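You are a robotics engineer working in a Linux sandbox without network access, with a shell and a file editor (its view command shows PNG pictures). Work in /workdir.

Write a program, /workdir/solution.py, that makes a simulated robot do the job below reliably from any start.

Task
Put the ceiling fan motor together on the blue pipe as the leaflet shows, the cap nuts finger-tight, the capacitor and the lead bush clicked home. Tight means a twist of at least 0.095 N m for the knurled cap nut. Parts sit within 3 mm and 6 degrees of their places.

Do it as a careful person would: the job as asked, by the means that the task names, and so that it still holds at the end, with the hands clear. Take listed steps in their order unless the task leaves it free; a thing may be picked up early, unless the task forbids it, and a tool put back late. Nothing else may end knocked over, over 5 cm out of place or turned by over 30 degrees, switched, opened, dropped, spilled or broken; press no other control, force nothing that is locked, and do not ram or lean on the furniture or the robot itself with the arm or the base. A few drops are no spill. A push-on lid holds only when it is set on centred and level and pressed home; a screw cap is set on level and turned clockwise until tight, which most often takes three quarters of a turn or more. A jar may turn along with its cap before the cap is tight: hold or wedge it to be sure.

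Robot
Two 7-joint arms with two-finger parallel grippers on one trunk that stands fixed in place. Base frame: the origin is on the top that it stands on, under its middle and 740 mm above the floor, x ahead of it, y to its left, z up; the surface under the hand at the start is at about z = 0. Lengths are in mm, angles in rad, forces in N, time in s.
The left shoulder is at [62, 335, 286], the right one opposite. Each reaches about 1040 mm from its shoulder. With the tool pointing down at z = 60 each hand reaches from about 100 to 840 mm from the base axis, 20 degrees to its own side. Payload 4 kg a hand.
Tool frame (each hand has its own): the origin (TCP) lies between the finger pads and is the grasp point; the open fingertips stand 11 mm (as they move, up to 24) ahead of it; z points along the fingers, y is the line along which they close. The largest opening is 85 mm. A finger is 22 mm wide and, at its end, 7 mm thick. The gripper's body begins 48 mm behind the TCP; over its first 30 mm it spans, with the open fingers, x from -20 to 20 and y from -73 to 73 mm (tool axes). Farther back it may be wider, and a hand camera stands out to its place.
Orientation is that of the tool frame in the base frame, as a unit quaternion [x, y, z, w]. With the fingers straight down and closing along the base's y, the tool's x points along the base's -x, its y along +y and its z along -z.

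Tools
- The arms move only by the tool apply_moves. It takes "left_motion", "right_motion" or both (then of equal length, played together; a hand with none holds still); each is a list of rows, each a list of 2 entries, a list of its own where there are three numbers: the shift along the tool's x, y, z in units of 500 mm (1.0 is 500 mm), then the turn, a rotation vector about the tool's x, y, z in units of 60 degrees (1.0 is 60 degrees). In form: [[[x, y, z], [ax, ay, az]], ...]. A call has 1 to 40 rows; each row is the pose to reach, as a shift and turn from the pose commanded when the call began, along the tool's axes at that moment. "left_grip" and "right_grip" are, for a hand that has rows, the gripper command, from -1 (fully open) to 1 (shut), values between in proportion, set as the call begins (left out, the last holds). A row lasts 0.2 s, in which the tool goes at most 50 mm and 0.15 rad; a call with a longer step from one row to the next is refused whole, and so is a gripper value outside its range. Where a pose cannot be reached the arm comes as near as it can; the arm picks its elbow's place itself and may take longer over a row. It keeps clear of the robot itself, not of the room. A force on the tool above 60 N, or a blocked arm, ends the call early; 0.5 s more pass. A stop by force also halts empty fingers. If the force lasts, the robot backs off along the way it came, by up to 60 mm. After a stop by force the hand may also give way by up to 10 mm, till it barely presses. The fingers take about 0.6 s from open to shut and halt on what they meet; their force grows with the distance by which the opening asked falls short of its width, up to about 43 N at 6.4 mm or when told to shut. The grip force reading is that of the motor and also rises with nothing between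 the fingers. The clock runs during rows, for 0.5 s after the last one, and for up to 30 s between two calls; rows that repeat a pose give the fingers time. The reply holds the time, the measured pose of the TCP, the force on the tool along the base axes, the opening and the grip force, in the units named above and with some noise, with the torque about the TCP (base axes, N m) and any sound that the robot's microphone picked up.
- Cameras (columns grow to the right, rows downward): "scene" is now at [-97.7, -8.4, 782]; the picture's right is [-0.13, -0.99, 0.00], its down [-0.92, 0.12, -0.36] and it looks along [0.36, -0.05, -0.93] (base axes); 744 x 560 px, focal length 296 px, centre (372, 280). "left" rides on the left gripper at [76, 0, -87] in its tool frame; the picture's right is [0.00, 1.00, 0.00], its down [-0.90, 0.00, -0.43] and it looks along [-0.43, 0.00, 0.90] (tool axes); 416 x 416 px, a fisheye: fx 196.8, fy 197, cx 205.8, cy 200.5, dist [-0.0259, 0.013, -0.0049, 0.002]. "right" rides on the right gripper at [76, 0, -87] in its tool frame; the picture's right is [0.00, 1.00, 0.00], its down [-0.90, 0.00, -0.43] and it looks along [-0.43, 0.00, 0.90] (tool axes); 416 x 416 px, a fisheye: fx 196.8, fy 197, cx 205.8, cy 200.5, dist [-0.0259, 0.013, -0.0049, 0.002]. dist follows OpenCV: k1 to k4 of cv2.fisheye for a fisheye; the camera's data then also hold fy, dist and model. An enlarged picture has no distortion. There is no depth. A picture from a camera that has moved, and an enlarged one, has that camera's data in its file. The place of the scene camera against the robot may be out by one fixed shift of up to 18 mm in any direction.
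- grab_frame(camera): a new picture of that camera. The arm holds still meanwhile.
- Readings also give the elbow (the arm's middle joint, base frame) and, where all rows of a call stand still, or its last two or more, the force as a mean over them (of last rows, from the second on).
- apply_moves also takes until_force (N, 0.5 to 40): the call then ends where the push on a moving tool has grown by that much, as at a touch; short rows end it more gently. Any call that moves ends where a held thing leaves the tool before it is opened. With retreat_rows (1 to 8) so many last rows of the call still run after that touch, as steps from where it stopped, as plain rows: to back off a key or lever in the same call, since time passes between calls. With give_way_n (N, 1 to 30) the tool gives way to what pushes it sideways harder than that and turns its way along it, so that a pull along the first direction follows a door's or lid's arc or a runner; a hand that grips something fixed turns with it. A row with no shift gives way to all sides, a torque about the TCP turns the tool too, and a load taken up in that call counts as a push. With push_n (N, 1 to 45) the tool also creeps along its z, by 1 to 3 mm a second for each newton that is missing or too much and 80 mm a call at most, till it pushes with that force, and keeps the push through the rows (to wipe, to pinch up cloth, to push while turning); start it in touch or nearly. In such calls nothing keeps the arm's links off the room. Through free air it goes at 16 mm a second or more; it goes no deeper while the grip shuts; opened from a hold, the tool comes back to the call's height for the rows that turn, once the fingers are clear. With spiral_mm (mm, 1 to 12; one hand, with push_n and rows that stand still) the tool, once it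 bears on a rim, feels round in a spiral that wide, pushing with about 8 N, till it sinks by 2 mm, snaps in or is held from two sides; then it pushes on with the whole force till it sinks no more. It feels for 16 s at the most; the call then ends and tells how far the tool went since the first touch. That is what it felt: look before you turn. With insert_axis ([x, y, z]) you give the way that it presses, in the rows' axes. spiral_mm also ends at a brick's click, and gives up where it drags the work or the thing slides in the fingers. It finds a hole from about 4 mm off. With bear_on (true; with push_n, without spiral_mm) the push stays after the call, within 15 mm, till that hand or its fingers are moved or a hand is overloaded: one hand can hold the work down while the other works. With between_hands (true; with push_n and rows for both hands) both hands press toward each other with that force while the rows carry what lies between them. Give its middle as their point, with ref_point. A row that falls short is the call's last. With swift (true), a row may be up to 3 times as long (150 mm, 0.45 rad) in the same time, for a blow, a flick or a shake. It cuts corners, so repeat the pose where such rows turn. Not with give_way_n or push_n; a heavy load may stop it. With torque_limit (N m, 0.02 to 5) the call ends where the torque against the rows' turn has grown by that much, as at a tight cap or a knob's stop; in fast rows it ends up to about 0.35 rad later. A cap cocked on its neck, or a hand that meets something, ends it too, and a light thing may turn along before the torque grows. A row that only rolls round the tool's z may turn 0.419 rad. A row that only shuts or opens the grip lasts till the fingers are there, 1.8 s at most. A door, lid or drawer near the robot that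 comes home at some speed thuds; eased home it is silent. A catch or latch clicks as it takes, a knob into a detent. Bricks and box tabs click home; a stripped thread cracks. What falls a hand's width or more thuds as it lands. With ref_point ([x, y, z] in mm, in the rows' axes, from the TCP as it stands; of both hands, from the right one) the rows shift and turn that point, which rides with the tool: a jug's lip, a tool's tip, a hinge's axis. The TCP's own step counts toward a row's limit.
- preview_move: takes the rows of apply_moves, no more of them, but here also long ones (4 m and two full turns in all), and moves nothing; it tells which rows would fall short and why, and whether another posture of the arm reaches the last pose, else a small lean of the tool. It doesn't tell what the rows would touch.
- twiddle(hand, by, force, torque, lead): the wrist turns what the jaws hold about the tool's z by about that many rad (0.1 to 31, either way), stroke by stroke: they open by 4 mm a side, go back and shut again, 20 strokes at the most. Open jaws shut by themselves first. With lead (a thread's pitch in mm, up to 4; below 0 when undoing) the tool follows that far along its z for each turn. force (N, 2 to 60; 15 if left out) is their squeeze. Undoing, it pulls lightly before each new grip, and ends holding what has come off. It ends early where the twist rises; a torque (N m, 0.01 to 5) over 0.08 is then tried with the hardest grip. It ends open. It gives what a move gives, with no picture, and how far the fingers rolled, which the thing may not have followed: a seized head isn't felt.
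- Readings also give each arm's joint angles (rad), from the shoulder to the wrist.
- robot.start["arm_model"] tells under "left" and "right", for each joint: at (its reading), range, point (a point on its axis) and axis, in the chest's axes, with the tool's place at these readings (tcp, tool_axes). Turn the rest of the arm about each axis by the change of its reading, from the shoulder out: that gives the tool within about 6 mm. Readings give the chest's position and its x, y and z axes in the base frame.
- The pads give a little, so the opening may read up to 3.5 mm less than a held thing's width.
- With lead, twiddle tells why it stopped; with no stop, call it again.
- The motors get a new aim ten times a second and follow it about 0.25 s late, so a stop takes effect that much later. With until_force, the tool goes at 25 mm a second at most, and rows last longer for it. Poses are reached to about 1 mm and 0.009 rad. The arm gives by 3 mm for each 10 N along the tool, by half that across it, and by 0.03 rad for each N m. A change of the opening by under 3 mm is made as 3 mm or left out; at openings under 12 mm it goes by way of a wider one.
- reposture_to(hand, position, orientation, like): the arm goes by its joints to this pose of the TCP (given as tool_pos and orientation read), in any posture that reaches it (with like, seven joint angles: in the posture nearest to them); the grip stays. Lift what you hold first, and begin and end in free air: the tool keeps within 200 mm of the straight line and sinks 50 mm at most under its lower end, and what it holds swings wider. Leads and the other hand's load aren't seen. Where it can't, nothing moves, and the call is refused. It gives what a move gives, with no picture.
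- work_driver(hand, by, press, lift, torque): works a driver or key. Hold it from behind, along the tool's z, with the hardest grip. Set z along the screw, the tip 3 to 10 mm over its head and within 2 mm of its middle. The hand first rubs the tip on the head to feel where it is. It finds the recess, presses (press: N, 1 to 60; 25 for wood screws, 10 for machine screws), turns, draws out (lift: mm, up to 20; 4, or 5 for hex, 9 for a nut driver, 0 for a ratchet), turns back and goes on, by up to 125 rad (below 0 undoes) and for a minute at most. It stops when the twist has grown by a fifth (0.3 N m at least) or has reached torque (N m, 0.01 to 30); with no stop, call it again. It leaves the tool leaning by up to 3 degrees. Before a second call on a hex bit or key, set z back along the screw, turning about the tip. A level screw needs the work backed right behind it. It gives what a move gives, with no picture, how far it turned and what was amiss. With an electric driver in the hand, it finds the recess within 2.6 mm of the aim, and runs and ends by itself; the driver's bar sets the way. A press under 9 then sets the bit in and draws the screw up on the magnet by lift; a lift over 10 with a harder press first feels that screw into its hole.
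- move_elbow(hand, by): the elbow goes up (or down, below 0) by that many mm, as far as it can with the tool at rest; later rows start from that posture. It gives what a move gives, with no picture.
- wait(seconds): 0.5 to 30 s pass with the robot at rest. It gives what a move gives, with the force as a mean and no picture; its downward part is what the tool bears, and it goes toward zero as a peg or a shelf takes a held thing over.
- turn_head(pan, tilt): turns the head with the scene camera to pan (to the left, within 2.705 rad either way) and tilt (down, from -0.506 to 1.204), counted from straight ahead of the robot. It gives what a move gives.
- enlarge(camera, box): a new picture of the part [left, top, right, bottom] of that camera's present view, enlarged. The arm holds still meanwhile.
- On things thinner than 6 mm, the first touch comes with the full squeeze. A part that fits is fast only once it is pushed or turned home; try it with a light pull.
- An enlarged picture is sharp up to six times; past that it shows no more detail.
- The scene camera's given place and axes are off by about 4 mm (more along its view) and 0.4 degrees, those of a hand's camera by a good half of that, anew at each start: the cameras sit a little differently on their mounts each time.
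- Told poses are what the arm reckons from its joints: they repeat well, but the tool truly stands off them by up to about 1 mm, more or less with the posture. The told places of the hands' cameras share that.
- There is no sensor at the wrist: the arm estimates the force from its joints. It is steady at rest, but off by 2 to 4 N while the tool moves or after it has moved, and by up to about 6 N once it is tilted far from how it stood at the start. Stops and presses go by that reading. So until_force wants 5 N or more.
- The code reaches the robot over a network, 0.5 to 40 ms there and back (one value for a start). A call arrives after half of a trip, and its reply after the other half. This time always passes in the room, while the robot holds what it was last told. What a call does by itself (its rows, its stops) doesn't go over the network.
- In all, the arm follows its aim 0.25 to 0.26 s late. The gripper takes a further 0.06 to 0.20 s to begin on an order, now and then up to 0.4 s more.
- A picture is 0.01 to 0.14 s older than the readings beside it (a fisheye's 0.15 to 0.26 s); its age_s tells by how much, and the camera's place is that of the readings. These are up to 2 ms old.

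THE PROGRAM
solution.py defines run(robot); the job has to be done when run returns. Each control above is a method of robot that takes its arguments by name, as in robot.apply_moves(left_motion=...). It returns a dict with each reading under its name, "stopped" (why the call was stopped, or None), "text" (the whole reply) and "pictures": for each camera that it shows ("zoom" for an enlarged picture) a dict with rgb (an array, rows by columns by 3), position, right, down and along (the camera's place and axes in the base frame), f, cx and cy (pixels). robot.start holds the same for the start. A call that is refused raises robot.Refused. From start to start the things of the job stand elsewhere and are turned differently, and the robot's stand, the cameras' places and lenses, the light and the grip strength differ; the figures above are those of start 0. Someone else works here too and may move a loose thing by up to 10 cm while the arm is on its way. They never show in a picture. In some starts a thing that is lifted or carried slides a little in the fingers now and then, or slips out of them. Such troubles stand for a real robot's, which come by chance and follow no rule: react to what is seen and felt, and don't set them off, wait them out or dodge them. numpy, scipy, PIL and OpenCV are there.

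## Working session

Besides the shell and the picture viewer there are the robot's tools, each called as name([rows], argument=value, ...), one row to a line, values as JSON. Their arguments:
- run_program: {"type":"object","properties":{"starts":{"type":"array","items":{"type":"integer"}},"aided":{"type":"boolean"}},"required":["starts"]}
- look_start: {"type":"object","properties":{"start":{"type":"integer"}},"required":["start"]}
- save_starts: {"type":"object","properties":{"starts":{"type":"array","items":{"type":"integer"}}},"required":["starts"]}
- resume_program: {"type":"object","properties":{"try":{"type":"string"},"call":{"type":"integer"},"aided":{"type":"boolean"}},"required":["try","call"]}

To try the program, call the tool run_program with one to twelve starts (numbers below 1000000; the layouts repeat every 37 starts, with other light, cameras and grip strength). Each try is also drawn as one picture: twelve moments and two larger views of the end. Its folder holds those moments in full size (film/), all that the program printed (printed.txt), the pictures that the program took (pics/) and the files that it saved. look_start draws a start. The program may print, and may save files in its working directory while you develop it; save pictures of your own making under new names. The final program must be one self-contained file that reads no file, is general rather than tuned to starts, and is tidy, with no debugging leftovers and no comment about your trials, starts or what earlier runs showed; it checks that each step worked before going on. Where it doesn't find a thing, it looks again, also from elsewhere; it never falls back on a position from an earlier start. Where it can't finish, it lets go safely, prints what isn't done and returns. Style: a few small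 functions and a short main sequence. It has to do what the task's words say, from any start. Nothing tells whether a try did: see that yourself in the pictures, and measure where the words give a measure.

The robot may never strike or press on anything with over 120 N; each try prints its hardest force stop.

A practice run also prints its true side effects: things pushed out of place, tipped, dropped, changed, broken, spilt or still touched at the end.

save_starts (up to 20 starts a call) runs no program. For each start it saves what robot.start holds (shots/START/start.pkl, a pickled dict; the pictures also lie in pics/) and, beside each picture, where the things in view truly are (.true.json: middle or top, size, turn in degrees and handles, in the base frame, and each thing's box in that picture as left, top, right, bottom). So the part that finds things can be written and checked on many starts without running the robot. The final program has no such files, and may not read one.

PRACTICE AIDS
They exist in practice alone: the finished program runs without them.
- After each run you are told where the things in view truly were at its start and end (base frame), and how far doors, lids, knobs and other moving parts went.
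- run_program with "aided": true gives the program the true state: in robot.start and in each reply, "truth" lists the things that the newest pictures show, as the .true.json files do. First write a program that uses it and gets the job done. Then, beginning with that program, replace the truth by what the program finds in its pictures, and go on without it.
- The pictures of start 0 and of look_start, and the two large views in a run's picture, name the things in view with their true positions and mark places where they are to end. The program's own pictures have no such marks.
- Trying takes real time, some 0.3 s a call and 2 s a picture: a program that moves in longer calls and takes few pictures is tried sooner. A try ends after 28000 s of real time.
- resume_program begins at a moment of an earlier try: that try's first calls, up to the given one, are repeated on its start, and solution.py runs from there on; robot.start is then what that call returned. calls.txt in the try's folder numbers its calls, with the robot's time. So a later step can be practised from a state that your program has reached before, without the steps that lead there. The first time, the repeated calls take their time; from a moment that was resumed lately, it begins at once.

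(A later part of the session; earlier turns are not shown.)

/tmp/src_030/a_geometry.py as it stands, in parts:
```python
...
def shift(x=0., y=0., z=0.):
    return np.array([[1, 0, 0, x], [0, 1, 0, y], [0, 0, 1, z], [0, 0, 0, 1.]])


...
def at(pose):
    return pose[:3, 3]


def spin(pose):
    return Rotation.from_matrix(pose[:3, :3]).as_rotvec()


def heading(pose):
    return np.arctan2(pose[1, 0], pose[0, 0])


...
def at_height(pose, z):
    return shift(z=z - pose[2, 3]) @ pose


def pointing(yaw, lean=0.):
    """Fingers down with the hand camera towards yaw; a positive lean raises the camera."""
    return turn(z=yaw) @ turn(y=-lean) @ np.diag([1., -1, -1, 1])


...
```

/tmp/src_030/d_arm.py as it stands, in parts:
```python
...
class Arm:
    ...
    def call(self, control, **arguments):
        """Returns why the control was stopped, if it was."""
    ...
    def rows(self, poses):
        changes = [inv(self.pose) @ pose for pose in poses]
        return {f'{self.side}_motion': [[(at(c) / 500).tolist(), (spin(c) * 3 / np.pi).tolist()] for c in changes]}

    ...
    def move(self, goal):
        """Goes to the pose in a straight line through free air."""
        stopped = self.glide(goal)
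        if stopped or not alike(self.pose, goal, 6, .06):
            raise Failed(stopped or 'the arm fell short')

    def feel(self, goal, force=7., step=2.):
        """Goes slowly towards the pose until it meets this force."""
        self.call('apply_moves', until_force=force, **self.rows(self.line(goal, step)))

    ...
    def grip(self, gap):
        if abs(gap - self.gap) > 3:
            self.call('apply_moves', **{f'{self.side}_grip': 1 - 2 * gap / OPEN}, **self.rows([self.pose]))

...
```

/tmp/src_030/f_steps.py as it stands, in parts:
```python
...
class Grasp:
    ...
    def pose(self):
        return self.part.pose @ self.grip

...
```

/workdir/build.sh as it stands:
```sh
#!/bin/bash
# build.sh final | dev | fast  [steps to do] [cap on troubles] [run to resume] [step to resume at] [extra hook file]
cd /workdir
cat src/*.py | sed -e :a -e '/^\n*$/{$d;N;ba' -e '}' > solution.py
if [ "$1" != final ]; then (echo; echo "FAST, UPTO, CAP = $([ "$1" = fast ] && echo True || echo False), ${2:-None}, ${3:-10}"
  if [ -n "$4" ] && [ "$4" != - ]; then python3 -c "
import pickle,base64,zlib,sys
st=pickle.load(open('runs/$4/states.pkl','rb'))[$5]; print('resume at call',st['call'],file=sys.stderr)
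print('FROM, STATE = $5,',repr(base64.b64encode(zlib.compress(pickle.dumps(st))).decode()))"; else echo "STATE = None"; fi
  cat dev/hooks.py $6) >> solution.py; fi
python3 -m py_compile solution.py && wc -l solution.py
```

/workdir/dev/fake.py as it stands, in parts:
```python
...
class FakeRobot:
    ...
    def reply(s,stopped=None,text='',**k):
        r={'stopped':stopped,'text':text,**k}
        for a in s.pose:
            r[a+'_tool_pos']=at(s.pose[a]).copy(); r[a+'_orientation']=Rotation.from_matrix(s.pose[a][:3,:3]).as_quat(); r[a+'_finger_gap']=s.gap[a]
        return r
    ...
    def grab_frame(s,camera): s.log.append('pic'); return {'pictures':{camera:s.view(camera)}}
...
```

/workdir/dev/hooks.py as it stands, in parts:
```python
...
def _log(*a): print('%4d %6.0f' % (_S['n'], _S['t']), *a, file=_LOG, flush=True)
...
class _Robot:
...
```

```bash
cd /workdir; /tmp/L 030_start84 577 700 210
```

```text
577 fit is_seated q 0.93 x 0.26 0.34 0.52 [438.6 148.3 90.5 | tilt 0.0 yaw 59.8] TRUTH rled cap nut [438.0, 148.0, 97.0] foot 90.0 tilt 0 yaw 17.0
577 seated nut True 0.6 TRUE [438.0, 148.0, 97.0] foot 90.0 tilt 0 
577 handle clip
577 look_into [ 561.8 -256.7   19. ] right
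578 . repos l  [329.9 329.9 339.7] F [ 1.  -0.5  1.7] gap 26.0  
579 . repos l  [549.8 329.7 620.4] F [2.4 2.9 0.4] gap 26.0  
580 . repos r  [ 329.8 -330.5  340.1] F [-0.2  2.  -1. ] gap 26.0  
581 . repos r  [ 528.8 -257.1  214.4] F [-0.8  1.4 -0.6] gap 26.0  
582 . apply r {'right_grip': -1.0} [ 528.6 -257.3  214.5] F [-0.9  1.4 -0.6] gap 85.2  
583 sight right clip [562.1 -256.8 0.0 | tilt 0.0 yaw -99.4] tool [562.1 -256.8 27.0 | tilt 0.0 yaw 60.6]
584 . repos r  [ 562.5 -256.2  217. ] F [-0.4  1.3 -1.6] gap 85.2  
586 . apply r {'right_grip': 0.22} [ 562.4 -256.1  217. ] F [ 0.4  2.1 -0.8] gap 33.5  
587 . apply r  [ 561.3 -257.    87.4] F [-1.3  0.7  0.3] gap 33.5  
588 fit locate q 0.79 x 0.70 0.83 0.002 -0.020 [562.8 -255.9 0.0 | tilt 0.0 yaw -100.5] TRUTH pacitor clip [559.0, -275.0, 8.0] foot 0.0 tilt 0 yaw -100.0
588 fit locate q 0.78 x -3.79 0.83 0.004 -0.020 [562.8 -255.9 0.0 | tilt 0.0 yaw -100.5] TRUTH pacitor clip [559.0, -275.0, 8.0] foot 0.0 tilt 0 yaw -100.0
588 fit locate q 0.78 x -1.54 -3.06 0.007 -0.020 [562.8 -255.9 0.0 | tilt 0.0 yaw -100.5] TRUTH pacitor clip [559.0, -275.0, 8.0] foot 0.0 tilt 0 yaw -100.0
588 fit locate q 0.78 x 2.95 -3.06 0.004 -0.020 [562.8 -255.9 0.0 | tilt 0.0 yaw -100.5] TRUTH pacitor clip [559.0, -275.0, 8.0] foot 0.0 tilt 0 yaw -100.0
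588 fit locate q 0.79 x 5.20 0.82 -0.001 -0.020 [562.8 -255.9 -0.0 | tilt 0.0 yaw -100.5] TRUTH pacitor clip [559.0, -275.0, 8.0] foot 0.0 tilt 0 yaw -100.0
588 fit locate q 0.79 x 2.95 4.71 -0.003 -0.020 [562.8 -256.0 -0.0 | tilt 0.0 yaw -100.5] TRUTH pacitor clip [559.0, -275.0, 8.0] foot 0.0 tilt 0 yaw -100.0
588 fit locate q 0.79 x -1.54 4.72 -0.001 -0.020 [562.8 -255.9 -0.0 | tilt 0.0 yaw -100.5] TRUTH pacitor clip [559.0, -275.0, 8.0] foot 0.0 tilt 0 yaw -100.0
589 . apply r  [ 563.7 -256.2   76.5] F [-0.5  1.3 -1. ] gap 33.5  
590 . apply r {'until_force': 8} [ 562.4 -255.8   27. ] F [-0.8  0.6 -1.4] gap 33.5  
591 . apply r {'right_grip': 1.0} [ 562.3 -255.7   27. ] F [-0.4  0.  -1.4] gap 19.6  
592 . apply r  [ 562.8 -255.8   87.3] F [ 0.2  1.8 -1.5] gap 19.6  
593 . apply r  [ 562.5 -255.4  217.4] F [-1.1  0.9 -0.8] gap 19.6  
593 put right clip [ -0.    1.    0.  385.9]
594 . repos r  [363.6  34.7 217.4] F [ 0.3  0.3 -1.2] gap 19.6  
595 . apply r  [363.7  34.9 214.6] F [-1.   0.4 -1.1] gap 19.6  
596 fit measure q 0.54 x -0.87 -0.15 -0.19 -0.001 -0.013 -0.022 [363.1 34.1 187.8 | tilt 0.7 yaw -91.5] TRUTH pacitor clip [363.0, 15.0, 196.0] foot 187.0 tilt 0 yaw -92.0
596 fit measure q 0.57 x -0.12 -0.17 -1.13 -0.001 -0.005 -0.021 [363.4 34.9 188.7 | tilt 0.3 yaw -91.5] TRUTH pacitor clip [363.0, 15.0, 196.0] foot 187.0 tilt 0 yaw -92.0
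596 fit measure q 0.54 x -2.73 -0.18 -0.56 -0.001 -0.034 -0.025 [362.4 32.1 185.2 | tilt 1.9 yaw -91.7] TRUTH pacitor clip [363.0, 15.0, 196.0] foot 187.0 tilt 0 yaw -92.0
596 fit measure q 0.07 x -0.20 0.04 -0.03 0.001 0.001 [363.6 34.8 181.6 | tilt 0.3 yaw -90.2] TRUTH pacitor clip [363.0, 15.0, 196.0] foot 187.0 tilt 0 yaw -92.0
596 fit measure q 0.04 x 0.11 0.06 0.02 0.001 0.005 [363.7 35.1 178.6 | tilt 0.3 yaw -90.0] TRUTH pacitor clip [363.0, 15.0, 196.0] foot 187.0 tilt 0 yaw -92.0
596 fit measure q 0.03 x 0.07 0.05 0.01 0.005 [363.7 35.0 175.6 | tilt 0.2 yaw -90.0] TRUTH pacitor clip [363.0, 15.0, 196.0] foot 187.0 tilt 0 yaw -92.0
597 fit misplacement q 1.00 x -0.13 0.73 0.00 [385.7 95.1 44.7 | tilt 0.0 yaw -90.1] TRUTH d fan stator [386.0, 95.0, 104.0] foot 45.0 tilt 0 yaw -56.0
598 . apply r  [385.5  95.8 213.5] F [ 0.   1.1 -0.2] gap 19.6  
599 . apply r  [386.   94.6 193.3] F [-1.   1.  -0.5] gap 19.6  
600 . apply r {'until_force': 7.0} [386.3  95.1 138.4] F [-2.   0.9  0.9] gap 19.6 stopped in row 30 (right hand): the force on the tool changed by as much as was asked; the commanded pose now lies on the row's
601 . apply r {'right_grip': 0.22} [386.3  95.1 138.3] F [-1.9  1.   0.1] gap 32.8  
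602 . apply r  [386.1  94.9 189.1] F [0.3 0.6 0. ] gap 32.8  
603 . apply r  [386.4  95.1 213.6] F [ 0.3  1.9 -1. ] gap 32.8  
603 confirm right clip  
604 fit is_seated q 0.65 x 0.26 -0.62 1.60 0.007 [386.0 94.5 112.6 | tilt 0.0 yaw -89.7] TRUTH pacitor clip [386.0, 75.0, 119.0] foot 111.0 tilt 1 yaw -90.0
604 seated clip True 1.2 TRUE [386.0, 75.0, 119.0] foot 111.0 tilt 1 
604 handle capacitor
604 look_into [ 506.7 -174.    30. ] right
605 . repos r  [ 477. -192.  215.] F [-0.5  0.9 -1.1] gap 32.8  
606 . apply r {'right_grip': -1.0} [ 477.  -191.7  214.8] F [-0.4  1.  -1.1] gap 85.2  
607 sight right lying capacitor [505.3 -170.3 0.0 | tilt 0.0 yaw 30.0] tool [505.3 -170.3 27.7 | tilt 0.0 yaw 30.0]
608 . apply r  [ 505.6 -170.2  217.5] F [-0.5  1.1 -0.6] gap 85.2  
610 . apply r {'right_grip': 0.08} [ 505.5 -170.2  217.8] F [-0.7  1.1 -0.5] gap 39.6  
611 . apply r  [ 505.1 -170.4   87.8] F [-0.8  1.9 -0.4] gap 39.6  
612 . apply r  [ 505.1 -170.6   77.5] F [ 0.5  1.1 -0.6] gap 39.6  
613 . apply r {'until_force': 8} [ 505.1 -170.8   28.1] F [-1.3  2.1 -1.7] gap 39.6  
614 . apply r {'right_grip': 1.0} [ 505.1 -170.8   28.1] F [-1.   2.2 -1.4] gap 27.2  
615 . apply r  [ 505.5 -170.5   88.1] F [-0.2  1.1 -1.8] gap 27.2  
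616 . apply r  [ 505.8 -170.3  217.8] F [-1.   1.7 -1.6] gap 27.2  
616 set_down right
617 . repos r  [251.8 -50.9 218. ] F [-1.   0.9 -0.6] gap 27.2  
619 . apply r  [252.2 -51.3  57.8] F [0.2 1.  0. ] gap 26.8  
620 . apply r {'until_force': 6} [253.3 -50.   27.9] F [-0.1  0.3  0.6] gap 26.8 stopped in row 18 (right hand): the force on the tool changed by as much as was asked; the commanded pose now lies on the row's l
621 . apply r {'right_grip': -0.06} [253.3 -50.   27.8] F [ 0.1  0.6 -0.8] gap 45.2  
622 . apply r  [252.4 -50.4 214.6] F [ 0.2  1.  -1.7] gap 45.2  
622 look_into [253.7 -50.1  30. ] right
623 . apply r  [219.4 -50.3 214.2] F [ 0.2  1.5 -0.2] gap 45.2  
624 . apply r {'right_grip': -1.0} [219.4 -50.3 214.2] F [ 0.3  1.5 -0.3] gap 85.2  
625 sight right capacitor [229.4 -56.7 13.5 | tilt 90.0 yaw 4.0] tool [261.1 -54.5 30.0 | tilt 25.3 yaw 4.0]
626 . repos r  [286.5 -52.7 211.8] F [-0.5  1.6 -0.5] gap 85.2  
628 . apply r {'right_grip': 0.08} [286.3 -52.7 211.5] F [-0.4  1.7 -0.4] gap 38.8  
629 . apply r  [286.9 -52.7  83.9] F [-0.2  2.  -0.8] gap 38.8  
630 fit locate q 0.98 x 1.92 -1.16 -0.003 0.028 0.003 [231.3 -57.9 13.5 | tilt 89.8 yaw -176.8] TRUTH ng capacitor [255.0, -56.0, 14.0] foot -5.0 tilt 90 yaw -89.0
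631 . apply r  [284.1 -55.8  75.7] F [-1.2  0.4 -1.8] gap 38.8  
632 . apply r {'until_force': 8} [263.3 -55.7  30.2] F [0.1 1.2 0.6] gap 38.8  
633 . apply r {'right_grip': 1.0} [263.3 -55.7  30.4] F [-0.2  1.2  1.4] gap 26.8  
634 . apply r  [289.5 -55.9  83.8] F [ 0.   0.5 -0.7] gap 26.8  
635 . apply r  [289.5 -54.9 211.8] F [ 0.   1.7 -1.4] gap 26.8  
635 set_down right
635 REFUSED reposture_to it found no way there; nothing moved [461.3 -65.2 222. ] [ 0.   0.8 -0.   1.5 -0.9  1.6  2.4]
636 . repos r  [289.6 -54.9 301.8] F [ 0.1  0.3 -1. ] gap 26.8  
637 . repos r  [461.4 -65.2 221.8] F [ 0.6  1.1 -1.1] gap 26.4  
639 . apply r  [461.2 -64.6  61.6] F [-0.7  1.7 -1.6] gap 26.4  
640 . apply r {'until_force': 6} [461.2 -65.1  32.3] F [ 0.   2.3 -0.8] gap 26.4 stopped in row 18 (right hand): the force on the tool changed by as much as was asked; the commanded pose now lies on the row's l
641 . apply r {'right_grip': -0.06} [461.2 -65.1  32.2] F [ 0.2  2.5 -1.4] gap 45.2  
642 . apply r  [461.5 -65.1 200.4] F [ 0.   0.4 -1.3] gap 45.6  
642 look_into [452.7 -50.4  51. ] right
643 . repos r  [471.9 -83.3 214.5] F [-1.   0.6  0.2] gap 45.2  
644 . apply r {'right_grip': -1.0} [471.8 -83.3 214.5] F [-1.   0.6  0.1] gap 85.2  
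645 sight right capacitor [452.1 -50.5 0.0 | tilt 0.0 yaw 0.0] tool [452.1 -50.5 49.7 | tilt 0.0 yaw 120.0]
646 . repos r  [452.3 -50.6 240.1] F [-0.8  0.1 -2.1] gap 85.2  
648 . apply r {'right_grip': 0.08} [452.4 -50.7 239.8] F [-0.8  0.1 -2.3] gap 39.6  
649 . apply r  [451.5 -50.5 109.6] F [ 1.1  0.1 -0.3] gap 39.6  
650 fit locate q 1.00 x -0.15 -0.26 0.001 [451.9 -50.8 0.0 | tilt 0.0 yaw -0.0] TRUTH ng capacitor [452.0, -50.0, 24.0] foot 0.0 tilt 0 yaw -28.0
651 . apply r  [451.5 -50.4 100. ] F [-0.4  2.7 -0.8] gap 39.6  
652 . apply r {'until_force': 8} [451.8 -51.2  49. ] F [0.1 1.4 1.2] gap 39.6  
653 . apply r {'right_grip': 1.0} [452.  -51.3  49.5] F [-1.   0.7 -0.4] gap 26.4  
654 . apply r  [452.5 -50.  109.5] F [ 0.2  2.5 -1.2] gap 26.4  
655 . apply r  [452.5 -50.9 239.8] F [-0.2  1.4 -1.3] gap 26.4  
655 put right capacitor [  1.    0.3   0.  385.8]
656 . repos r  [393.3  35.2 239.6] F [ 0.6  1.  -2. ] gap 26.4  
657 . apply r  [392.8  34.6 237.2] F [ 0.   1.2 -1.5] gap 26.4  
658 fit measure q 1.00 x 0.06 -0.10 0.00 -0.001 [392.5 35.1 187.7 | tilt 0.1 yaw -15.0] TRUTH ng capacitor [393.0, 35.0, 212.0] foot 188.0 tilt 0 yaw -43.0
659 fit misplacement q 0.45 x -0.24 -0.03 0.03 0.010 [385.6 94.3 111.0 | tilt 0.0 yaw -89.5] TRUTH pacitor clip [386.0, 75.0, 119.0] foot 111.0 tilt 1 yaw -90.0
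659 fit misplacement q 0.45 x -1.92 -0.54 0.02 -0.035 [386.9 93.8 111.0 | tilt 0.0 yaw -92.1] TRUTH pacitor clip [386.0, 75.0, 119.0] foot 111.0 tilt 1 yaw -90.0
659 fit misplacement q 0.45 x -1.74 -2.62 0.03 0.010 [385.6 94.4 111.0 | tilt 0.0 yaw -89.5] TRUTH pacitor clip [386.0, 75.0, 119.0] foot 111.0 tilt 1 yaw -90.0
659 fit misplacement q 0.45 x 1.25 -2.62 0.03 0.010 [385.6 94.4 111.0 | tilt 0.0 yaw -89.5] TRUTH pacitor clip [386.0, 75.0, 119.0] foot 111.0 tilt 1 yaw -90.0
659 fit misplacement q 0.45 x 2.75 -0.03 0.03 0.011 [385.6 94.3 111.0 | tilt 0.0 yaw -89.5] TRUTH pacitor clip [386.0, 75.0, 119.0] foot 111.0 tilt 1 yaw -90.0
659 fit misplacement q 0.45 x 1.25 2.55 0.03 0.010 [385.6 94.3 111.0 | tilt 0.0 yaw -89.5] TRUTH pacitor clip [386.0, 75.0, 119.0] foot 111.0 tilt 1 yaw -90.0
659 fit misplacement q 0.45 x -1.74 2.56 0.02 0.010 [385.6 94.3 111.0 | tilt 0.0 yaw -89.5] TRUTH pacitor clip [386.0, 75.0, 119.0] foot 111.0 tilt 1 yaw -90.0
660 . apply r  [386.3  62.3 237.6] F [-0.2  1.9 -1. ] gap 26.4  
661 . apply r  [386.3  62.5 217. ] F [-0.9  1.5 -0.7] gap 26.4  
662 . apply r {'until_force': 7.0} [386.6  61.8 172.1] F [0.8 0.3 0. ] gap 26.4 stopped in row 26 (right hand): the force on the tool changed by as much as was asked; the commanded pose now lies on the row's li
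663 . apply r {'until_force': 12} [386.3  61.7 170.9] F [0.6 0.1 0.3] gap 26.4 stopped in row 9 (right hand): the force on the tool changed by as much as was asked; the commanded pose now lies on the row's line
664 . apply r {'until_force': 20} [386.3  62.1 170.2] F [-0.8  0.3  0.5] gap 26.4 stopped in row 15 (right hand): the force on the tool changed by as much as was asked; the commanded pose now lies on the row's 
665 . apply r {'until_force': 30} [387.3  61.7 169.2] F [-3.4 -5.2 24.7] gap 26.4  
666 . apply r  [386.2  62.2 223.8] F [-1.   2.8 -2. ] gap 26.4  
667 . apply r  [386.6  62.6 239.9] F [-0.5  1.2 -1.1] gap 26.4  
667 TROUBLE capacitor: it did not click
668 . wait  
668 put right capacitor [  0.5   0.9   0.  385.8]
669 . repos r  [370.8  37.7 239.5] F [-0.7  1.3 -0.7] gap 26.4  
670 . apply r  [372.   37.4 237. ] F [-0.4  1.4 -0.5] gap 26.4  
671 fit measure q 0.68 x 2.03 -0.11 0.31 -0.001 -0.011 [373.0 39.2 187.2 | tilt 0.7 yaw -60.0] TRUTH ng capacitor [372.0, 38.0, 209.0] foot 185.0 tilt 1 yaw -87.0
671 fit measure q 0.73 x 0.63 -0.27 1.97 -0.001 -0.022 [372.0 37.8 185.5 | tilt 1.3 yaw -60.0] TRUTH ng capacitor [372.0, 38.0, 209.0] foot 185.0 tilt 1 yaw -87.0
671 fit measure q 0.73 x 0.12 -0.22 -0.08 -0.002 -0.008 [372.0 37.7 184.6 | tilt 0.5 yaw -60.0] TRUTH ng capacitor [372.0, 38.0, 209.0] foot 185.0 tilt 1 yaw -87.0
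671 fit measure q 0.23 x -1.08 -0.08 -0.13 -0.001 0.009 [371.8 37.1 181.6 | tilt 0.5 yaw -60.0] TRUTH ng capacitor [372.0, 38.0, 209.0] foot 185.0 tilt 1 yaw -87.0
671 fit measure q 0.02 x -0.02 0.01 0.00 [372.2 37.7 178.5 | tilt 0.1 yaw -60.0] TRUTH ng capacitor [372.0, 38.0, 209.0] foot 185.0 tilt 1 yaw -87.0
671 fit measure q 0.02 x 0.08 -0.00 0.01 [372.3 37.8 175.5 | tilt 0.1 yaw -60.0] TRUTH ng capacitor [372.0, 38.0, 209.0] foot 185.0 tilt 1 yaw -87.0
671 fit measure q 0.08 x 0.39 -0.02 0.04 -0.001 [372.4 38.1 172.5 | tilt 0.1 yaw -60.0] TRUTH ng capacitor [372.0, 38.0, 209.0] foot 185.0 tilt 1 yaw -87.0
671 fit measure q 0.07 x 0.31 -0.01 0.03 -0.001 [372.4 38.0 169.5 | tilt 0.1 yaw -60.0] TRUTH pacitor clip [381.0, 47.0, 184.0] foot 173.0 tilt 4 yaw -135.0
671 fit measure q 0.17 x 0.43 0.02 0.05 0.001 [372.5 38.1 166.4 | tilt 0.0 yaw -60.0] TRUTH pacitor clip [381.0, 47.0, 184.0] foot 173.0 tilt 4 yaw -135.0
672 fit misplacement q 0.09 x -0.62 0.24 0.00 -0.010 [385.2 94.6 111.0 | tilt 0.0 yaw -90.6] TRUTH aled bearing [386.0, 95.0, 96.0] foot 90.0 tilt 0 yaw 69.0
672 fit misplacement q 0.11 x 0.52 0.55 -0.00 -0.016 [389.4 94.9 111.0 | tilt 0.0 yaw -91.0] TRUTH aled bearing [386.0, 95.0, 96.0] foot 90.0 tilt 0 yaw 69.0
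672 fit misplacement q 0.12 x -1.65 -2.30 0.01 0.002 [385.7 94.7 111.0 | tilt 0.0 yaw -89.9] TRUTH aled bearing [386.0, 95.0, 96.0] foot 90.0 tilt 0 yaw 69.0
672 fit misplacement q 0.11 x 0.32 -0.69 -0.00 -0.005 [384.7 96.3 111.0 | tilt 0.0 yaw -90.3] TRUTH aled bearing [386.0, 95.0, 96.0] foot 90.0 tilt 0 yaw 69.0
672 fit misplacement q 0.09 x 1.08 -0.16 -0.00 -0.005 [383.9 94.2 111.0 | tilt 0.0 yaw -90.4] TRUTH aled bearing [386.0, 95.0, 96.0] foot 90.0 tilt 0 yaw 69.0
672 fit misplacement q 0.10 x 0.42 0.44 -0.01 0.017 [384.8 92.2 111.0 | tilt 0.0 yaw -89.1] TRUTH aled bearing [386.0, 95.0, 96.0] foot 90.0 tilt 0 yaw 69.0
672 fit misplacement q 0.11 x -2.36 0.05 0.01 0.005 [385.0 91.8 111.0 | tilt 0.0 yaw -89.8] TRUTH aled bearing [386.0, 95.0, 96.0] foot 90.0 tilt 0 yaw 69.0
673 . apply r  [385.2  62.1 240. ] F [-0.9  1.4 -2.1] gap 26.4  
674 . apply r  [385.2  61.  218.3] F [ 1.3  0.3 -1.1] gap 26.4  
675 . apply r {'until_force': 7.0} [385.5  61.7 167.7] F [ 0.3  1.7 -1.4] gap 26.4  
676 . apply r {'until_force': 12} [385.6  61.2 166.4] F [ 0.7  1.6 -0.8] gap 26.4 stopped in row 10 (right hand): the force on the tool changed by as much as was asked; the commanded pose now lies on the row's 
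677 . apply r {'until_force': 20} [385.4  62.1 166.7] F [ 0.5  1.1 -0.8] gap 26.4 stopped in row 13 (right hand): the force on the tool changed by as much as was asked; the commanded pose now lies on the row's 
678 . apply r {'until_force': 30} [386.6  62.8 166.2] F [-3.5 -3.8 25.1] gap 26.4  
679 . apply r {'right_grip': 1.0} [386.6  62.8 166.2] F [-3.5 -3.7 25. ] gap 26.4  
680 . apply r  [386.2  63.  165.9] F [-1.  -3.2 24.2] gap 26.4  
681 . apply r {'right_grip': 1.0} [386.2  62.9 165.8] F [-0.9 -3.3 24.2] gap 26.4  
682 . apply r  [385.7  63.2 165.6] F [-0.7 -3.  23.6] gap 26.4  
683 . apply r {'right_grip': 1.0} [385.6  63.2 165.6] F [-0.8 -3.  23.8] gap 26.4  
684 . apply r  [384.8  63.3 165.3] F [ 0.4 -2.6 23.2] gap 26.4  
685 . apply r {'right_grip': 0.08} [384.6  63.2 165.2] F [ 0.5  1.7 -0.7] gap 39.2  
686 . apply r  [382.3  62.9 200.4] F [-0.8  1.9 -0.9] gap 39.2  
687 . apply r  [384.9  63.4 214.8] F [-0.7  0.9 -1.3] gap 39.2  
687 confirm right capacitor  
688 fit is_seated q 0.10 x 0.91 -0.84 0.04 [387.3 64.3 114.0 | tilt 0.0 yaw -60.1] TRUTH pacitor clip [389.0, 66.0, 115.0] foot 92.0 tilt 30 yaw -113.0
688 fit is_seated q 0.22 x 1.34 0.73 -1.25 [389.7 65.9 112.7 | tilt 0.0 yaw -60.1] TRUTH pacitor clip [389.0, 66.0, 115.0] foot 92.0 tilt 30 yaw -113.0
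688 fit is_seated q 0.08 x -0.09 0.22 -0.06 [386.3 67.3 113.9 | tilt 0.0 yaw -60.1] TRUTH pacitor clip [389.0, 66.0, 115.0] foot 92.0 tilt 30 yaw -113.0
688 fit is_seated q 0.03 x 0.35 -0.93 0.42 [384.7 64.2 114.4 | tilt 0.0 yaw -60.1] TRUTH pacitor clip [389.0, 66.0, 115.0] foot 92.0 tilt 30 yaw -113.0
688 fit is_seated q 0.10 x 0.24 0.28 -0.34 [386.6 63.4 113.7 | tilt 0.0 yaw -60.1] TRUTH pacitor clip [389.0, 66.0, 115.0] foot 92.0 tilt 30 yaw -113.0
688 seated capacitor False 20.8 TRUE [374.0, 50.0, 131.0] foot 103.0 tilt 28 
689 . repos r  [432.2  65.2 215.5] F [-1.6  2.1 -1.5] gap 39.2  
690 . apply r {'right_grip': -1.0} [431.6  65.5 215.1] F [-0.6  1.8 -1.4] gap 85.2  
691 fit is_seated q 0.12 x -0.26 0.65 -0.74 [386.1 65.8 113.3 | tilt 0.0 yaw -60.1] TRUTH pacitor clip [389.0, 66.0, 115.0] foot 92.0 tilt 30 yaw -113.0
691 fit is_seated q 0.18 x 0.55 -0.43 0.81 [388.9 64.7 114.8 | tilt 0.0 yaw -60.1] TRUTH pacitor clip [389.0, 66.0, 115.0] foot 92.0 tilt 30 yaw -113.0
691 fit is_seated q 0.17 x 0.14 0.51 0.04 [386.5 67.6 114.0 | tilt 0.0 yaw -60.1] TRUTH pacitor clip [389.0, 66.0, 115.0] foot 92.0 tilt 30 yaw -113.0
691 fit is_seated q 0.15 x 0.23 0.55 0.48 [384.6 65.7 114.5 | tilt 0.0 yaw -60.1] TRUTH pacitor clip [389.0, 66.0, 115.0] foot 92.0 tilt 30 yaw -113.0
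691 fit is_seated q 0.10 x 0.44 1.21 0.34 [386.8 64.3 114.3 | tilt 0.0 yaw -60.1] TRUTH pacitor clip [389.0, 66.0, 115.0] foot 92.0 tilt 30 yaw -113.0
691 seated capacitor False 20.8 TRUE [374.0, 50.0, 131.0] foot 103.0 tilt 28 
692 . repos r  [436.3 -21.7 215.1] F [-0.1  1.1 -1.1] gap 85.2  
693 fit is_seated q 0.07 x -0.08 -0.16 -0.16 [386.3 65.0 113.8 | tilt 0.0 yaw -60.1] TRUTH pacitor clip [389.0, 66.0, 115.0] foot 92.0 tilt 30 yaw -113.0
693 fit is_seated q 0.05 x -0.02 -0.41 -0.60 [388.4 64.7 113.4 | tilt 0.0 yaw -60.1] TRUTH pacitor clip [389.0, 66.0, 115.0] foot 92.0 tilt 30 yaw -113.0
693 fit is_seated q 0.05 x -0.82 -0.58 -0.29 [385.6 66.5 113.7 | tilt 0.0 yaw -60.1] TRUTH pacitor clip [389.0, 66.0, 115.0] foot 92.0 tilt 30 yaw -113.0
693 fit is_seated q 0.07 x -0.75 0.19 0.67 [383.6 65.3 114.7 | tilt 0.0 yaw -60.1] TRUTH pacitor clip [389.0, 66.0, 115.0] foot 92.0 tilt 30 yaw -113.0
693 fit is_seated q 0.08 x -0.52 -0.84 -0.60 [385.9 62.3 113.4 | tilt 0.0 yaw -60.1] TRUTH pacitor clip [389.0, 66.0, 115.0] foot 92.0 tilt 30 yaw -113.0
693 seated capacitor False 20.8 TRUE [374.0, 50.0, 131.0] foot 103.0 tilt 28 
694 . repos r  [431.5  66.1 215.3] F [ 0.4  0.9 -1.2] gap 85.2  
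694 TROUBLE capacitor: it was felt to go home, but the pictures do not bear that out
694 handle bush
694 look_into [ 141.5 -112.2   17. ] left
695 . repos r  [ 330.1 -329.8  339.8] F [ 0.2  0.5 -0.9] gap 85.2  
696 . repos r  [ 550.  -330.5  620.6] F [-0.1  2.3 -1.7] gap 85.2  
697 . repos l  [329.7 330.  340.3] F [ 1.1 -0.8  1.3] gap 26.0  
698 . repos l  [140.6 -79.5 215.3] F [1.2 0.6 0.4] gap 26.0  
699 . apply l {'left_grip': -1.0} [140.6 -79.4 215.3] F [1.4 0.7 0.2] gap 85.2  
700 sight left bush [141.6 -111.6 0.0 | tilt 0.0 yaw 0.0] tool [141.6 -111.6 27.1 | tilt 0.0 yaw -90.0]
```

```bash
cd /workdir; python3 /tmp/c1.py | cut -c1-200; cat dev/inject.py | head -80
```

```text
  1 -179 030_start90 tilt 3  7.0 z169.6 | 12 z168.5 | 20 z164.8 SNAP | confirm drift [-0.2 -0.9]
 15   15 024_start27  7.0 z169.5 | 12 z167.9 | 20 z164.7 SNAP | confirm drift [-0.8  0.1]
 16  -16 030_start79 tilt 2  7.0 z168.8 | 12 z164.6 SNAP | confirm drift [-0.2 -0.4]
 30  150 030_start83 tilt 1  7.0 z173.5 | 12 z169. SNAP | confirm drift [ 0.3 -0.2]
 30   30 022_start45  7.0 z168.8 | 12 z167.1 | 20 z166.9 | 30 z159.2 SNAP | confirm drift [5.4 2.7]
 30  150 024_start20  7.0 z169.2 | 12 z167.3 | 20 z164.4 SNAP | confirm drift [-0.4  0.6]
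 30  150 024_start21  7.0 z171.6 | 12 z168.5 | 20 z164.5 SNAP | confirm drift [ 0.1 -0.6]
 30  150 028_start44 tilt 1  7.0 z169. | 12 z164.2 SNAP | confirm drift [-0.4 -0.1]
 43 -137 030_start89 tilt 3  7.0 z169.6 | 12 z169.5 | 20 z169. | 30 z167.3 | TROUBLE drift [0.2 1.5]
 45   45 024_start25  7.0 z168.2 | 12 z164.1 SNAP | confirm drift [-0.2 -0. ]
 45   45 022_start11  7.0 z169.4 | 12 z168.4 | 20 z164.4 SNAP | confirm drift [-0.6  0.7]
 45   45 023_start11  7.0 z170.3 | 12 z167.8 | 20 z164.3 SNAP | confirm drift [0.1 0.6]
 45  135 023_start18  7.0 z168.9 | 12 z164. SNAP | confirm drift [-0.2 -0. ]
 45  135 022_start18  7.0 z169.8 | 12 z164.7 SNAP | confirm drift [-0.   0.1]
 45   45 022_start42  7.0 z169. | 12 z167.8 | 20 z163.5 SNAP | confirm drift [-0.5  0.3]
 45   45 028_start49 tilt 2  7.0 z169.5 | 12 z164.2 SNAP | confirm drift [0.8 0.3]
 45   45 024_start24  7.0 z169.9 | 12 z165.1 SNAP | confirm drift [-0.4  0.4]
 46   46 028_start65 tilt 3  7.0 z169.3 | 12 z164.5 SNAP | confirm drift [-0.4  0.2]
 46  134 028_start37 tilt 2  7.0 z168.2 | 12 z163.8 SNAP | confirm drift [-0.5  0.1]
 60   60 022_start3  7.0 z169.5 | 12 z164.6 SNAP | confirm drift [0.3 0.2]
 74  106 030_start74 tilt 3  7.0 z169. | 12 z167.5 | 20 z167.3 | 30 z165.5 | TROUBLE drift [0.8 1.6]
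 74  106 030_start80 tilt 3  7.0 z173.9 | 12 z171.3 SNAP | confirm drift [0.1 0.1]
 74   74 030_start84 tilt 1  7.0 z172.1 | 12 z170.9 | 20 z170.2 | 30 z169.2 | TROUBLE drift [0.1 0.7]
 75   75 028_start67 tilt 2  7.0 z170.7 | 12 z168.4 | 20 z163.5 SNAP | confirm drift [-0.   0.9]
 75   75 030_start87 tilt 3  7.0 z171.1 | 12 z168.1 | 20 z163.8 SNAP | confirm drift [-0.2  0.6]
 75   75 024_start31  7.0 z168.9 | 12 z163.7 SNAP | confirm drift [0.3 0.6]
 75   75 030_start76 tilt 3  7.0 z169.4 | 12 z164.5 SNAP | confirm drift [-0.3 -0.4]
 75  105 024_start23  7.0 z168.4 | 12 z163.9 SNAP | confirm drift [0.1 0.1]
 75   75 022_start19  7.0 z168.7 | 12 z164.3 | 20 z162.5 SNAP | confirm drift [2.5 0.6]
 75  105 022_start14  7.0 z175. | 4s z168. | 7.0 z167.7 | 12 z164.2 SNAP | confirm drift [1.1 0.5]
 76  104 030_start96 tilt 3  7.0 z168.3 | 12 z163.8 SNAP | confirm drift [0.4 0.1]
 90   90 030_start100 tilt 3  7.0 z168.6 | 12 z167.3 | 20 z164.1 SNAP | confirm drift [-0.2  0.6]
 90   90 028_start66 tilt 1  7.0 z168.5 | 12 z163.4 SNAP | confirm drift [-0.1 -0.3]

# ---- fault injection (practice only): opens the fingers on the way, to practise finding fallen parts
_I = {'rng': None, 'phase': None, 'done': set()}
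CHANCE = {'black bearing': .3, 'stator': .4, 'spacer': .4, 'blue bearing': .3, 'cover': .5, 'washer': .3, 'nut': .4, 'clip': .6, 'capacitor': .5, 'bush': .7, 'housing': .3}
def _let_go(arm):
    r = _I['rng']; _I['phase'] = None; gap = min(OPEN, arm.load.kind.width + 25)
    goal = shift(*r.normal(0, 25, 2), 30) @ arm.pose @ turn(*r.normal(0, .06, 3))
    arm.call('apply_moves', **{f'{arm.side}_grip': 1 - 2 * gap / OPEN}, **arm.rows(arm.line(goal, 18) + [goal]))
    arm.grip(0); _log('INJECTED', arm.load.name)
_take_over = Fitter.take_over
def take_over(f, grasp):
    _take_over(f, grasp)
    if _I['rng'] is None: _I['rng'] = np.random.default_rng(int(abs(f.robot.start['left_tool_pos'][0] * 10 + f.robot.start['right_tool_pos'][1] * 1000)))
    key = (grasp.part.part, len(f.bench.fixed)); r = _I['rng']
    if key not in _I['done'] and r.random() < CHANCE[key[0]]: _I['phase'] = r.choice(['lift', 'high', 'motor'], p=[.35, .35, .3]); _I['done'].add(key); _I['fitter'] = f
    elif key[0] != 'capacitor': _I['done'].add(key)
Fitter.take_over = take_over
_glide = Arm.glide
def glide(arm, goal):
    if arm.load and (_I['phase'] == 'lift' and arm.foot() > 45 or _I['phase'] == 'motor' and arm.foot() < 200 and apart(arm.pose, _I['fitter'].bench.site) < 130 and goal[2, 3] < arm.pose[2, 3] + 1):
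        _let_go(arm); return 'the held thing left the tool'
    return _glide(arm, goal)
Arm.glide = glide
_jump = Arm.jump
def jump(arm, pose):
    if arm.load and _I['phase'] == 'high':
        _let_go(arm); raise Failed('the held thing left the tool')
    return _jump(arm, pose)
Arm.jump = jump
```

```bash
cd /workdir; sed -n '655,672p' runs/030_start84/calls.txt | cut -c1-160; /tmp/L 030_start74 805 835 170 | grep -v "fit "; /tmp/L 030_start89 590 630 170 | grep -v "fit "; cat /tmp/v.py
```

```text
655 1766.0 s apply_moves
656 1768.2 s reposture_to
657 1769.1 s apply_moves
658 1769.1 s enlarge
659 1769.2 s enlarge
660 1770.7 s apply_moves
661 1771.8 s apply_moves
662 1777.5 s apply_moves
663 1779.8 s apply_moves
664 1783.4 s apply_moves
665 1787.1 s apply_moves
666 1788.6 s apply_moves
667 1789.6 s apply_moves
668 1791.1 s wait
669 1794.1 s reposture_to
670 1795.0 s apply_moves
671 1795.0 s enlarge
672 1795.3 s enlarge
805 . apply l  [ 404.9 -162.7  211.2] F [-1.6  1.9 -0.5] gap 27.1  
805 set_down left
806 . repos l  [ 405.1 -163.   301.4] F [-0.4  2.3 -0.9] gap 27.1  
807 . repos l  [365.7 178.7 221.3] F [ 2.3 -1.6 -0.9] gap 27.1  
809 . apply l  [366.4 179.4  60.6] F [ 1.8 -1.4 -0.8] gap 27.1  
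810 . apply l {'until_force': 6} [366.1 179.3  32.4] F [ 2.8 -1.9  1.8] gap 27.1 stopped in row 18 (left hand): the force on the tool changed by as much as was asked; the
811 . apply l {'left_grip': -0.06} [366.1 179.3  32.4] F [ 2.8 -2.1  1.1] gap 44.9  
812 . apply l  [366.7 180.6 200.2] F [ 2.3 -3.   0.2] gap 44.9  
812 look_into [352.5 171.7  51. ] left
813 . repos l  [371.3 205.3 215.2] F [-1.7  1.1 -2. ] gap 44.9  
814 . apply l {'left_grip': -1.0} [371.2 205.3 215.1] F [-1.9  1.  -2.3] gap 84.9  
815 sight left capacitor [351.9 171.5 0.0 | tilt 0.0 yaw 0.0] tool [351.9 171.5 49.7 | tilt 0.0 yaw -120.0]
816 . repos l  [352.1 171.6 240.1] F [0.3 2.4 0.6] gap 84.9  
818 . apply l {'left_grip': 0.08} [352.1 171.7 239.9] F [0.3 2.4 0.6] gap 38.9  
819 . apply l  [351.7 171.7 109. ] F [-1.   0.6  0.2] gap 38.9  
821 . apply l  [351.9 171.4 100.5] F [-0.5  2.1  0.8] gap 38.9  
822 . apply l {'until_force': 8} [352.4 171.2  49. ] F [-1.   1.7 -0.4] gap 38.9  
823 . apply l {'left_grip': 1.0} [352.3 171.3  48.8] F [0.1 2.6 0.1] gap 26.5  
824 . apply l  [352.3 171.8 109.6] F [-0.9  0.6 -1.9] gap 26.5  
825 . apply l  [352.1 171.2 238.4] F [-1.   0.8 -0.9] gap 26.5  
825 put left capacitor [  1.   -0.3   0.  334.1]
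826 . repos l  [341.7  -9.2 238.1] F [-1.4  3.3 -1.8] gap 26.5  
827 . apply l  [341.7  -9.7 237.1] F [-1.   2.3 -1. ] gap 26.5  
830 . apply l  [334.4 -36.6 236.6] F [-2.8  1.6 -0.7] gap 26.5  
831 . apply l  [333.9 -36.7 216.5] F [ 0.2  1.6 -0.6] gap 26.5  
832 . apply l {'until_force': 7.0} [334.4 -36.5 169. ] F [-1.5  2.5 -0.3] gap 26.5 stopped in row 26 (left hand): the force on the tool changed by as much as was asked; t
833 . apply l {'until_force': 12} [334.9 -36.5 167.5] F [-2.7  2.4  1.8] gap 26.5 stopped in row 12 (left hand): the force on the tool changed by as much as was asked; th
834 . apply l {'until_force': 20} [335.1 -36.4 167.3] F [-0.4  3.   2.5] gap 26.5 stopped in row 14 (left hand): the force on the tool changed by as much as was asked; th
835 . apply l {'until_force': 30} [336.  -37.3 165.5] F [-2.1  7.6 27.4] gap 26.5  
590 . apply r {'right_grip': -0.06} [ 450.4 -260.    32.5] F [0.5 0.3 1.5] gap 44.8  
591 . apply r  [ 449.4 -260.   200.4] F [0.8 0.5 1.7] gap 44.8  
591 look_into [ 450.2 -276.    51. ] right
592 . repos r  [ 430.  -242.8  215.2] F [-1.4  0.6  0. ] gap 44.8  
593 . apply r {'right_grip': -1.0} [ 430.  -242.8  215.2] F [-1.4  0.6  0. ] gap 84.7  
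594 sight right capacitor [450.3 -277.0 0.0 | tilt 0.0 yaw 0.0] tool [450.3 -277.0 49.7 | tilt 0.0 yaw -60.0]
595 . repos r  [ 450.8 -277.3  240. ] F [ 0.   0.4 -0.3] gap 84.7  
597 . apply r {'right_grip': 0.08} [ 450.8 -277.1  239.7] F [-0.1  0.5 -0.2] gap 39.2  
598 . apply r  [ 449.4 -277.2  109.2] F [-0.9  1.4  0.5] gap 39.2  
600 . apply r  [ 450.6 -275.9   99.8] F [-1.   0.2  1.1] gap 39.2  
601 . apply r {'until_force': 8} [ 451.4 -276.    50.1] F [-0.3  0.5  1.1] gap 39.2  
602 . apply r {'right_grip': 1.0} [ 451.3 -276.    50.2] F [-0.6  0.3  1.7] gap 26.3  
603 . apply r  [ 450.7 -275.6  110.2] F [-1.   0.8 -1. ] gap 26.3  
604 . apply r  [ 451.1 -275.8  240.1] F [-1.4  2.6 -0.2] gap 26.3  
604 put right capacitor [ -0.7  -0.7   0.  333.9]
605 . repos r  [325.9 -14.5 240.3] F [-0.7  1.3  0.6] gap 26.3  
606 . apply r  [325.7 -13.2 238.1] F [-0.5  0.5  1. ] gap 26.3  
609 . apply r  [335.1  14.4 237.3] F [-1.1  0.6  0.1] gap 26.3  
610 . apply r  [335.6  14.5 215.8] F [-0.8  0.8  0.1] gap 26.3  
611 . apply r {'until_force': 7.0} [336.1  13.9 169.6] F [-1.2  0.9  1.9] gap 26.3 stopped in row 26 (right hand): the force on the tool changed by as much as was asked; 
612 . apply r {'until_force': 12} [336.3  13.8 169.5] F [-0.5  2.2  1.4] gap 26.3 stopped in row 8 (right hand): the force on the tool changed by as much as was asked; th
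613 . apply r {'until_force': 20} [336.  14. 169.] F [-0.3  1.4  1.3] gap 26.3 stopped in row 14 (right hand): the force on the tool changed by as much as was asked; the 
614 . apply r {'until_force': 30} [337.6  13.7 167.3] F [-2.9 -5.  28.5] gap 26.3  
615 . apply r  [335.8  13.8 224.5] F [-0.3  0.4 -1.5] gap 26.3  
616 . apply r  [335.5  13.5 238.3] F [-0.6  0.3 -0.8] gap 26.3  
616 TROUBLE capacitor: it did not click
617 . wait  
617 put right capacitor [  1.    0.    0.  333.9]
618 . repos r  [319.9  36.3 238.7] F [-1.  -0.1  0.2] gap 26.3  
619 . apply r  [320.   36.5 237.3] F [-0.9  0.6 -0.1] gap 26.3  
622 . apply r  [333.7  12.4 237.1] F [-1.1  1.2  0.6] gap 26.3  
623 . apply r  [333.   12.8 216.9] F [-1.1  1.   1.2] gap 26.3  
624 . apply r {'until_force': 7.0} [333.6  12.6 166. ] F [-0.3  0.3  4.4] gap 26.3  
625 . apply r {'until_force': 12} [334.1  12.1 162.9] F [-1.2 -0.6  2.5] gap 26.3 stopped in row 10 (right hand): the force on the tool changed by as much as was asked; t
626 . apply r {'until_force': 20} [333.8  12.3 162.5] F [-1.7  0.   2.1] gap 26.3 stopped in row 12 (right hand): the force on the tool changed by as much as was asked; t
627 . apply r {'until_force': 30} [335.5  12.7 158.8] F [-2.  -3.7 23.3] gap 26.3  HEARD snap
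628 . apply r {'right_grip': 1.0} [335.6  12.8 158.8] F [-1.8 -3.4 23.3] gap 26.3  
629 . apply r  [335.1  13.  158.8] F [ 0.5 -3.5 23. ] gap 26.3  
630 . apply r {'right_grip': 1.0} [335.1  13.1 158.8] F [ 0.6 -3.3 23. ] gap 26.3  
exec(open('/workdir/dev/lib.py').read())
run=sys.argv[1]; P=pic_of(run); ims=[overlay(load(P[int(i)]),[],int(sys.argv[2]),i) for i in sys.argv[4:]]; sheet(ims,int(sys.argv[3]))
```

```bash
cd /workdir; ls runs/030_start84/pics | grep -E "^(6[3-9][0-9])" | head -40; grep -h -A12 '"running capacitor' shots/0/pics/000_scene.true.json 2>/dev/null | head -40; ls shots | head
```

```text
633_zoom.json
633_zoom.png
639_zoom.json
639_zoom.png
644_zoom.json
644_zoom.png
652_zoom.json
652_zoom.png
653_zoom.json
653_zoom.png
660_zoom.json
660_zoom.png
663_zoom.json
663_zoom.png
681_zoom.json
681_zoom.png
687_zoom.json
687_zoom.png
0
1
10
11
12
13
14
15
16
17
```

```bash
cd /workdir; python3 /tmp/v.py 030_start84 500 3 650 658 659 630 604 671; ls -la /tmp/m.png
```

```text
-rw-r--r-- 1 agent agent 1508302 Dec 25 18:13 /tmp/m.png
```

View /tmp/m.png

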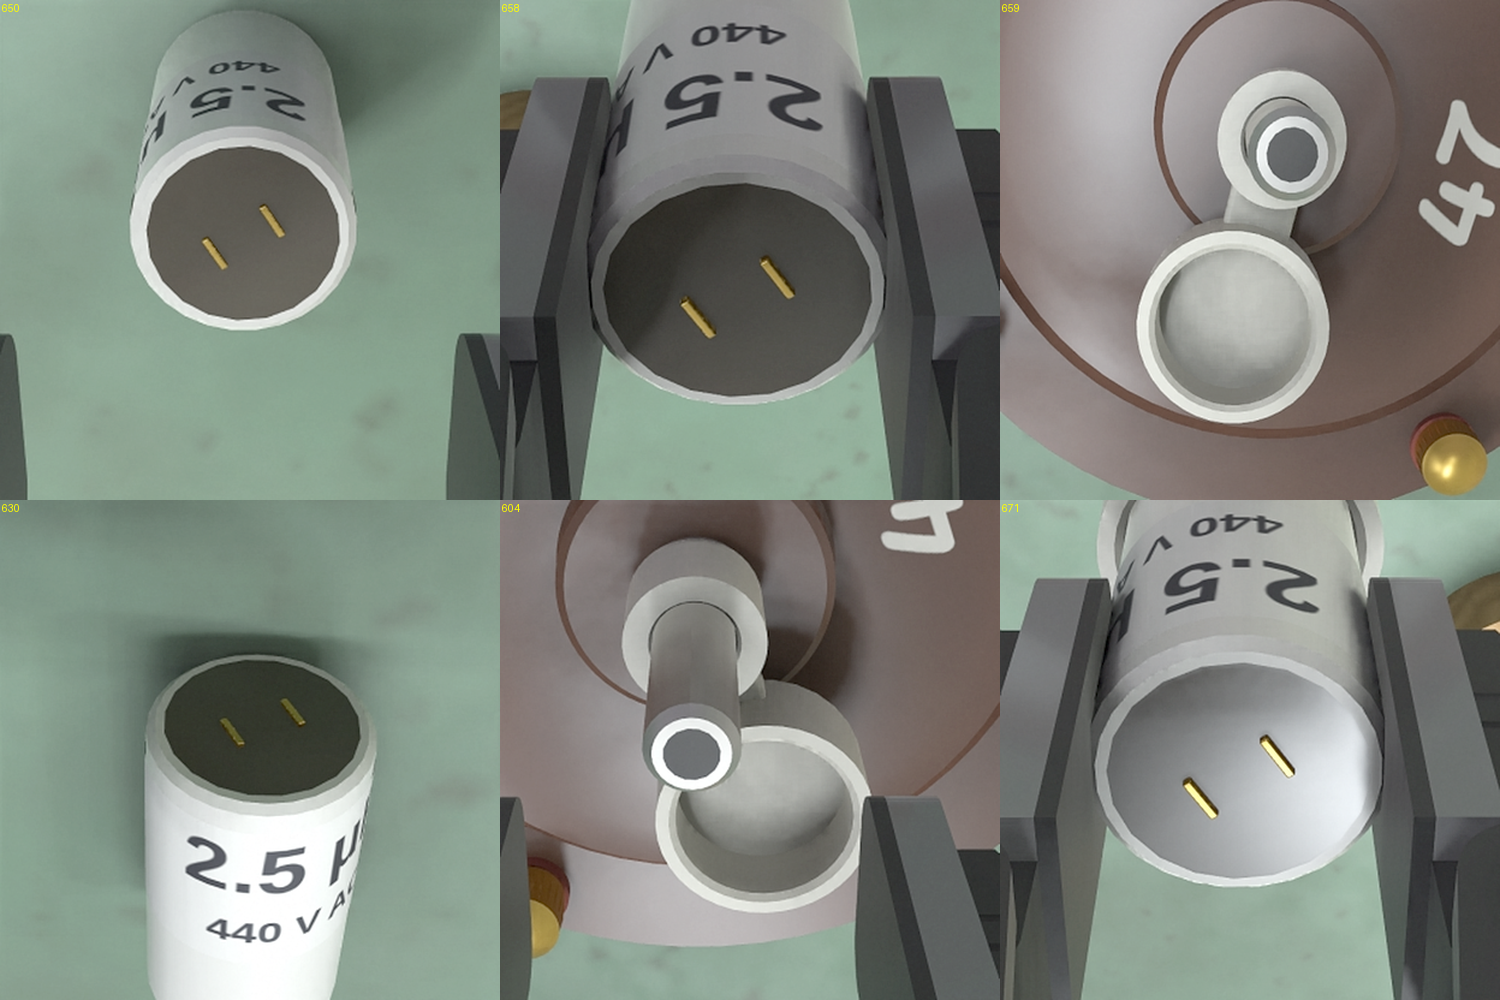

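```bash
cd /workdir; cat > dev/x_cap.py <<'EOF'

def run(robot):
    robot = _Robot(robot)
    arms = [Arm(robot, 'left'), Arm(robot, 'right')]
    arm = next(a for a in arms if 25 < a.gap < 28 and a.pose[2, 3] < 260)
    def truth():
        robot.grab_frame(camera=arm.side)
        for t in _S['truth']:
            if 'capacitor' in t['name']: _log('T', t['name'], t['centre'], t['foot_top_z'], t['tilt'])
    def say(w):
        _log(w, at(arm.pose), 'tilt', spin(pointing(heading(arm.pose)) @ inv(arm.pose)) * 1000, 'M', np.array(arm.reply[arm.side + '_ft_torque']) * 100, 'SNAP' * arm.heard_snap)
    arm.feel(at_height(arm.pose, 166)); say('in')
    start = arm.pose
    for mode in MODES:
        if arm.heard_snap: break
        if mode == 'base':
            for force in 12, 20:
                if not arm.heard_snap: arm.feel(shift(z=-16) @ arm.pose, force, 1); say(force)
        if mode == 'give':
            arm.call('apply_moves', push_n=20, give_way_n=2, **arm.rows([arm.pose] * 15)); say(mode); _log(arm.reply['text'][:400])
        if mode == 'push':
            arm.call('apply_moves', push_n=20, **arm.rows([arm.pose] * 15)); say(mode); _log(arm.reply['text'][:400])
        if mode == 'wiggle':
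            p = arm.pose
            arm.call('apply_moves', push_n=20, **arm.rows([p] * 5 + [shift(*(r * np.array([np.cos(a), np.sin(a)]))) @ p for r, a in zip(np.linspace(.5, 2.5, 24), np.arange(24) * np.pi / 4)] + [p])); say(mode); _log(arm.reply['text'][:400])
        if mode == 'spiral':
            arm.call('apply_moves', push_n=22, spiral_mm=3, **arm.rows([arm.pose])); say(mode); _log(arm.reply['text'][:400])
        if mode == 'top':
            arm.grip(39); truth(); arm.move(shift(z=32) @ arm.pose); arm.grip(12)
            for force in 7, 14, 22:
                if not arm.heard_snap: arm.feel(shift(z=-20) @ arm.pose, force, 1); say(force)
        truth()
    arm.grip(39); arm.move(shift(z=50) @ arm.pose); truth()
EOF
(echo "MODES = ['base', 'give', 'wiggle', 'top']"; cat dev/x_cap.py) > /tmp/x.py; ./build.sh dev None 25 - - /tmp/x.py; sed -n '830,833p' runs/030_start74/calls.txt;  sed -n '609,612p' runs/030_start89/calls.txt
```

```text
1874 solution.py
830 2166.6 s apply_moves
831 2167.7 s apply_moves
832 2173.6 s apply_moves
833 2176.5 s apply_moves
609 1720.2 s apply_moves
610 1721.5 s apply_moves
611 1727.4 s apply_moves
612 1729.5 s apply_moves
```

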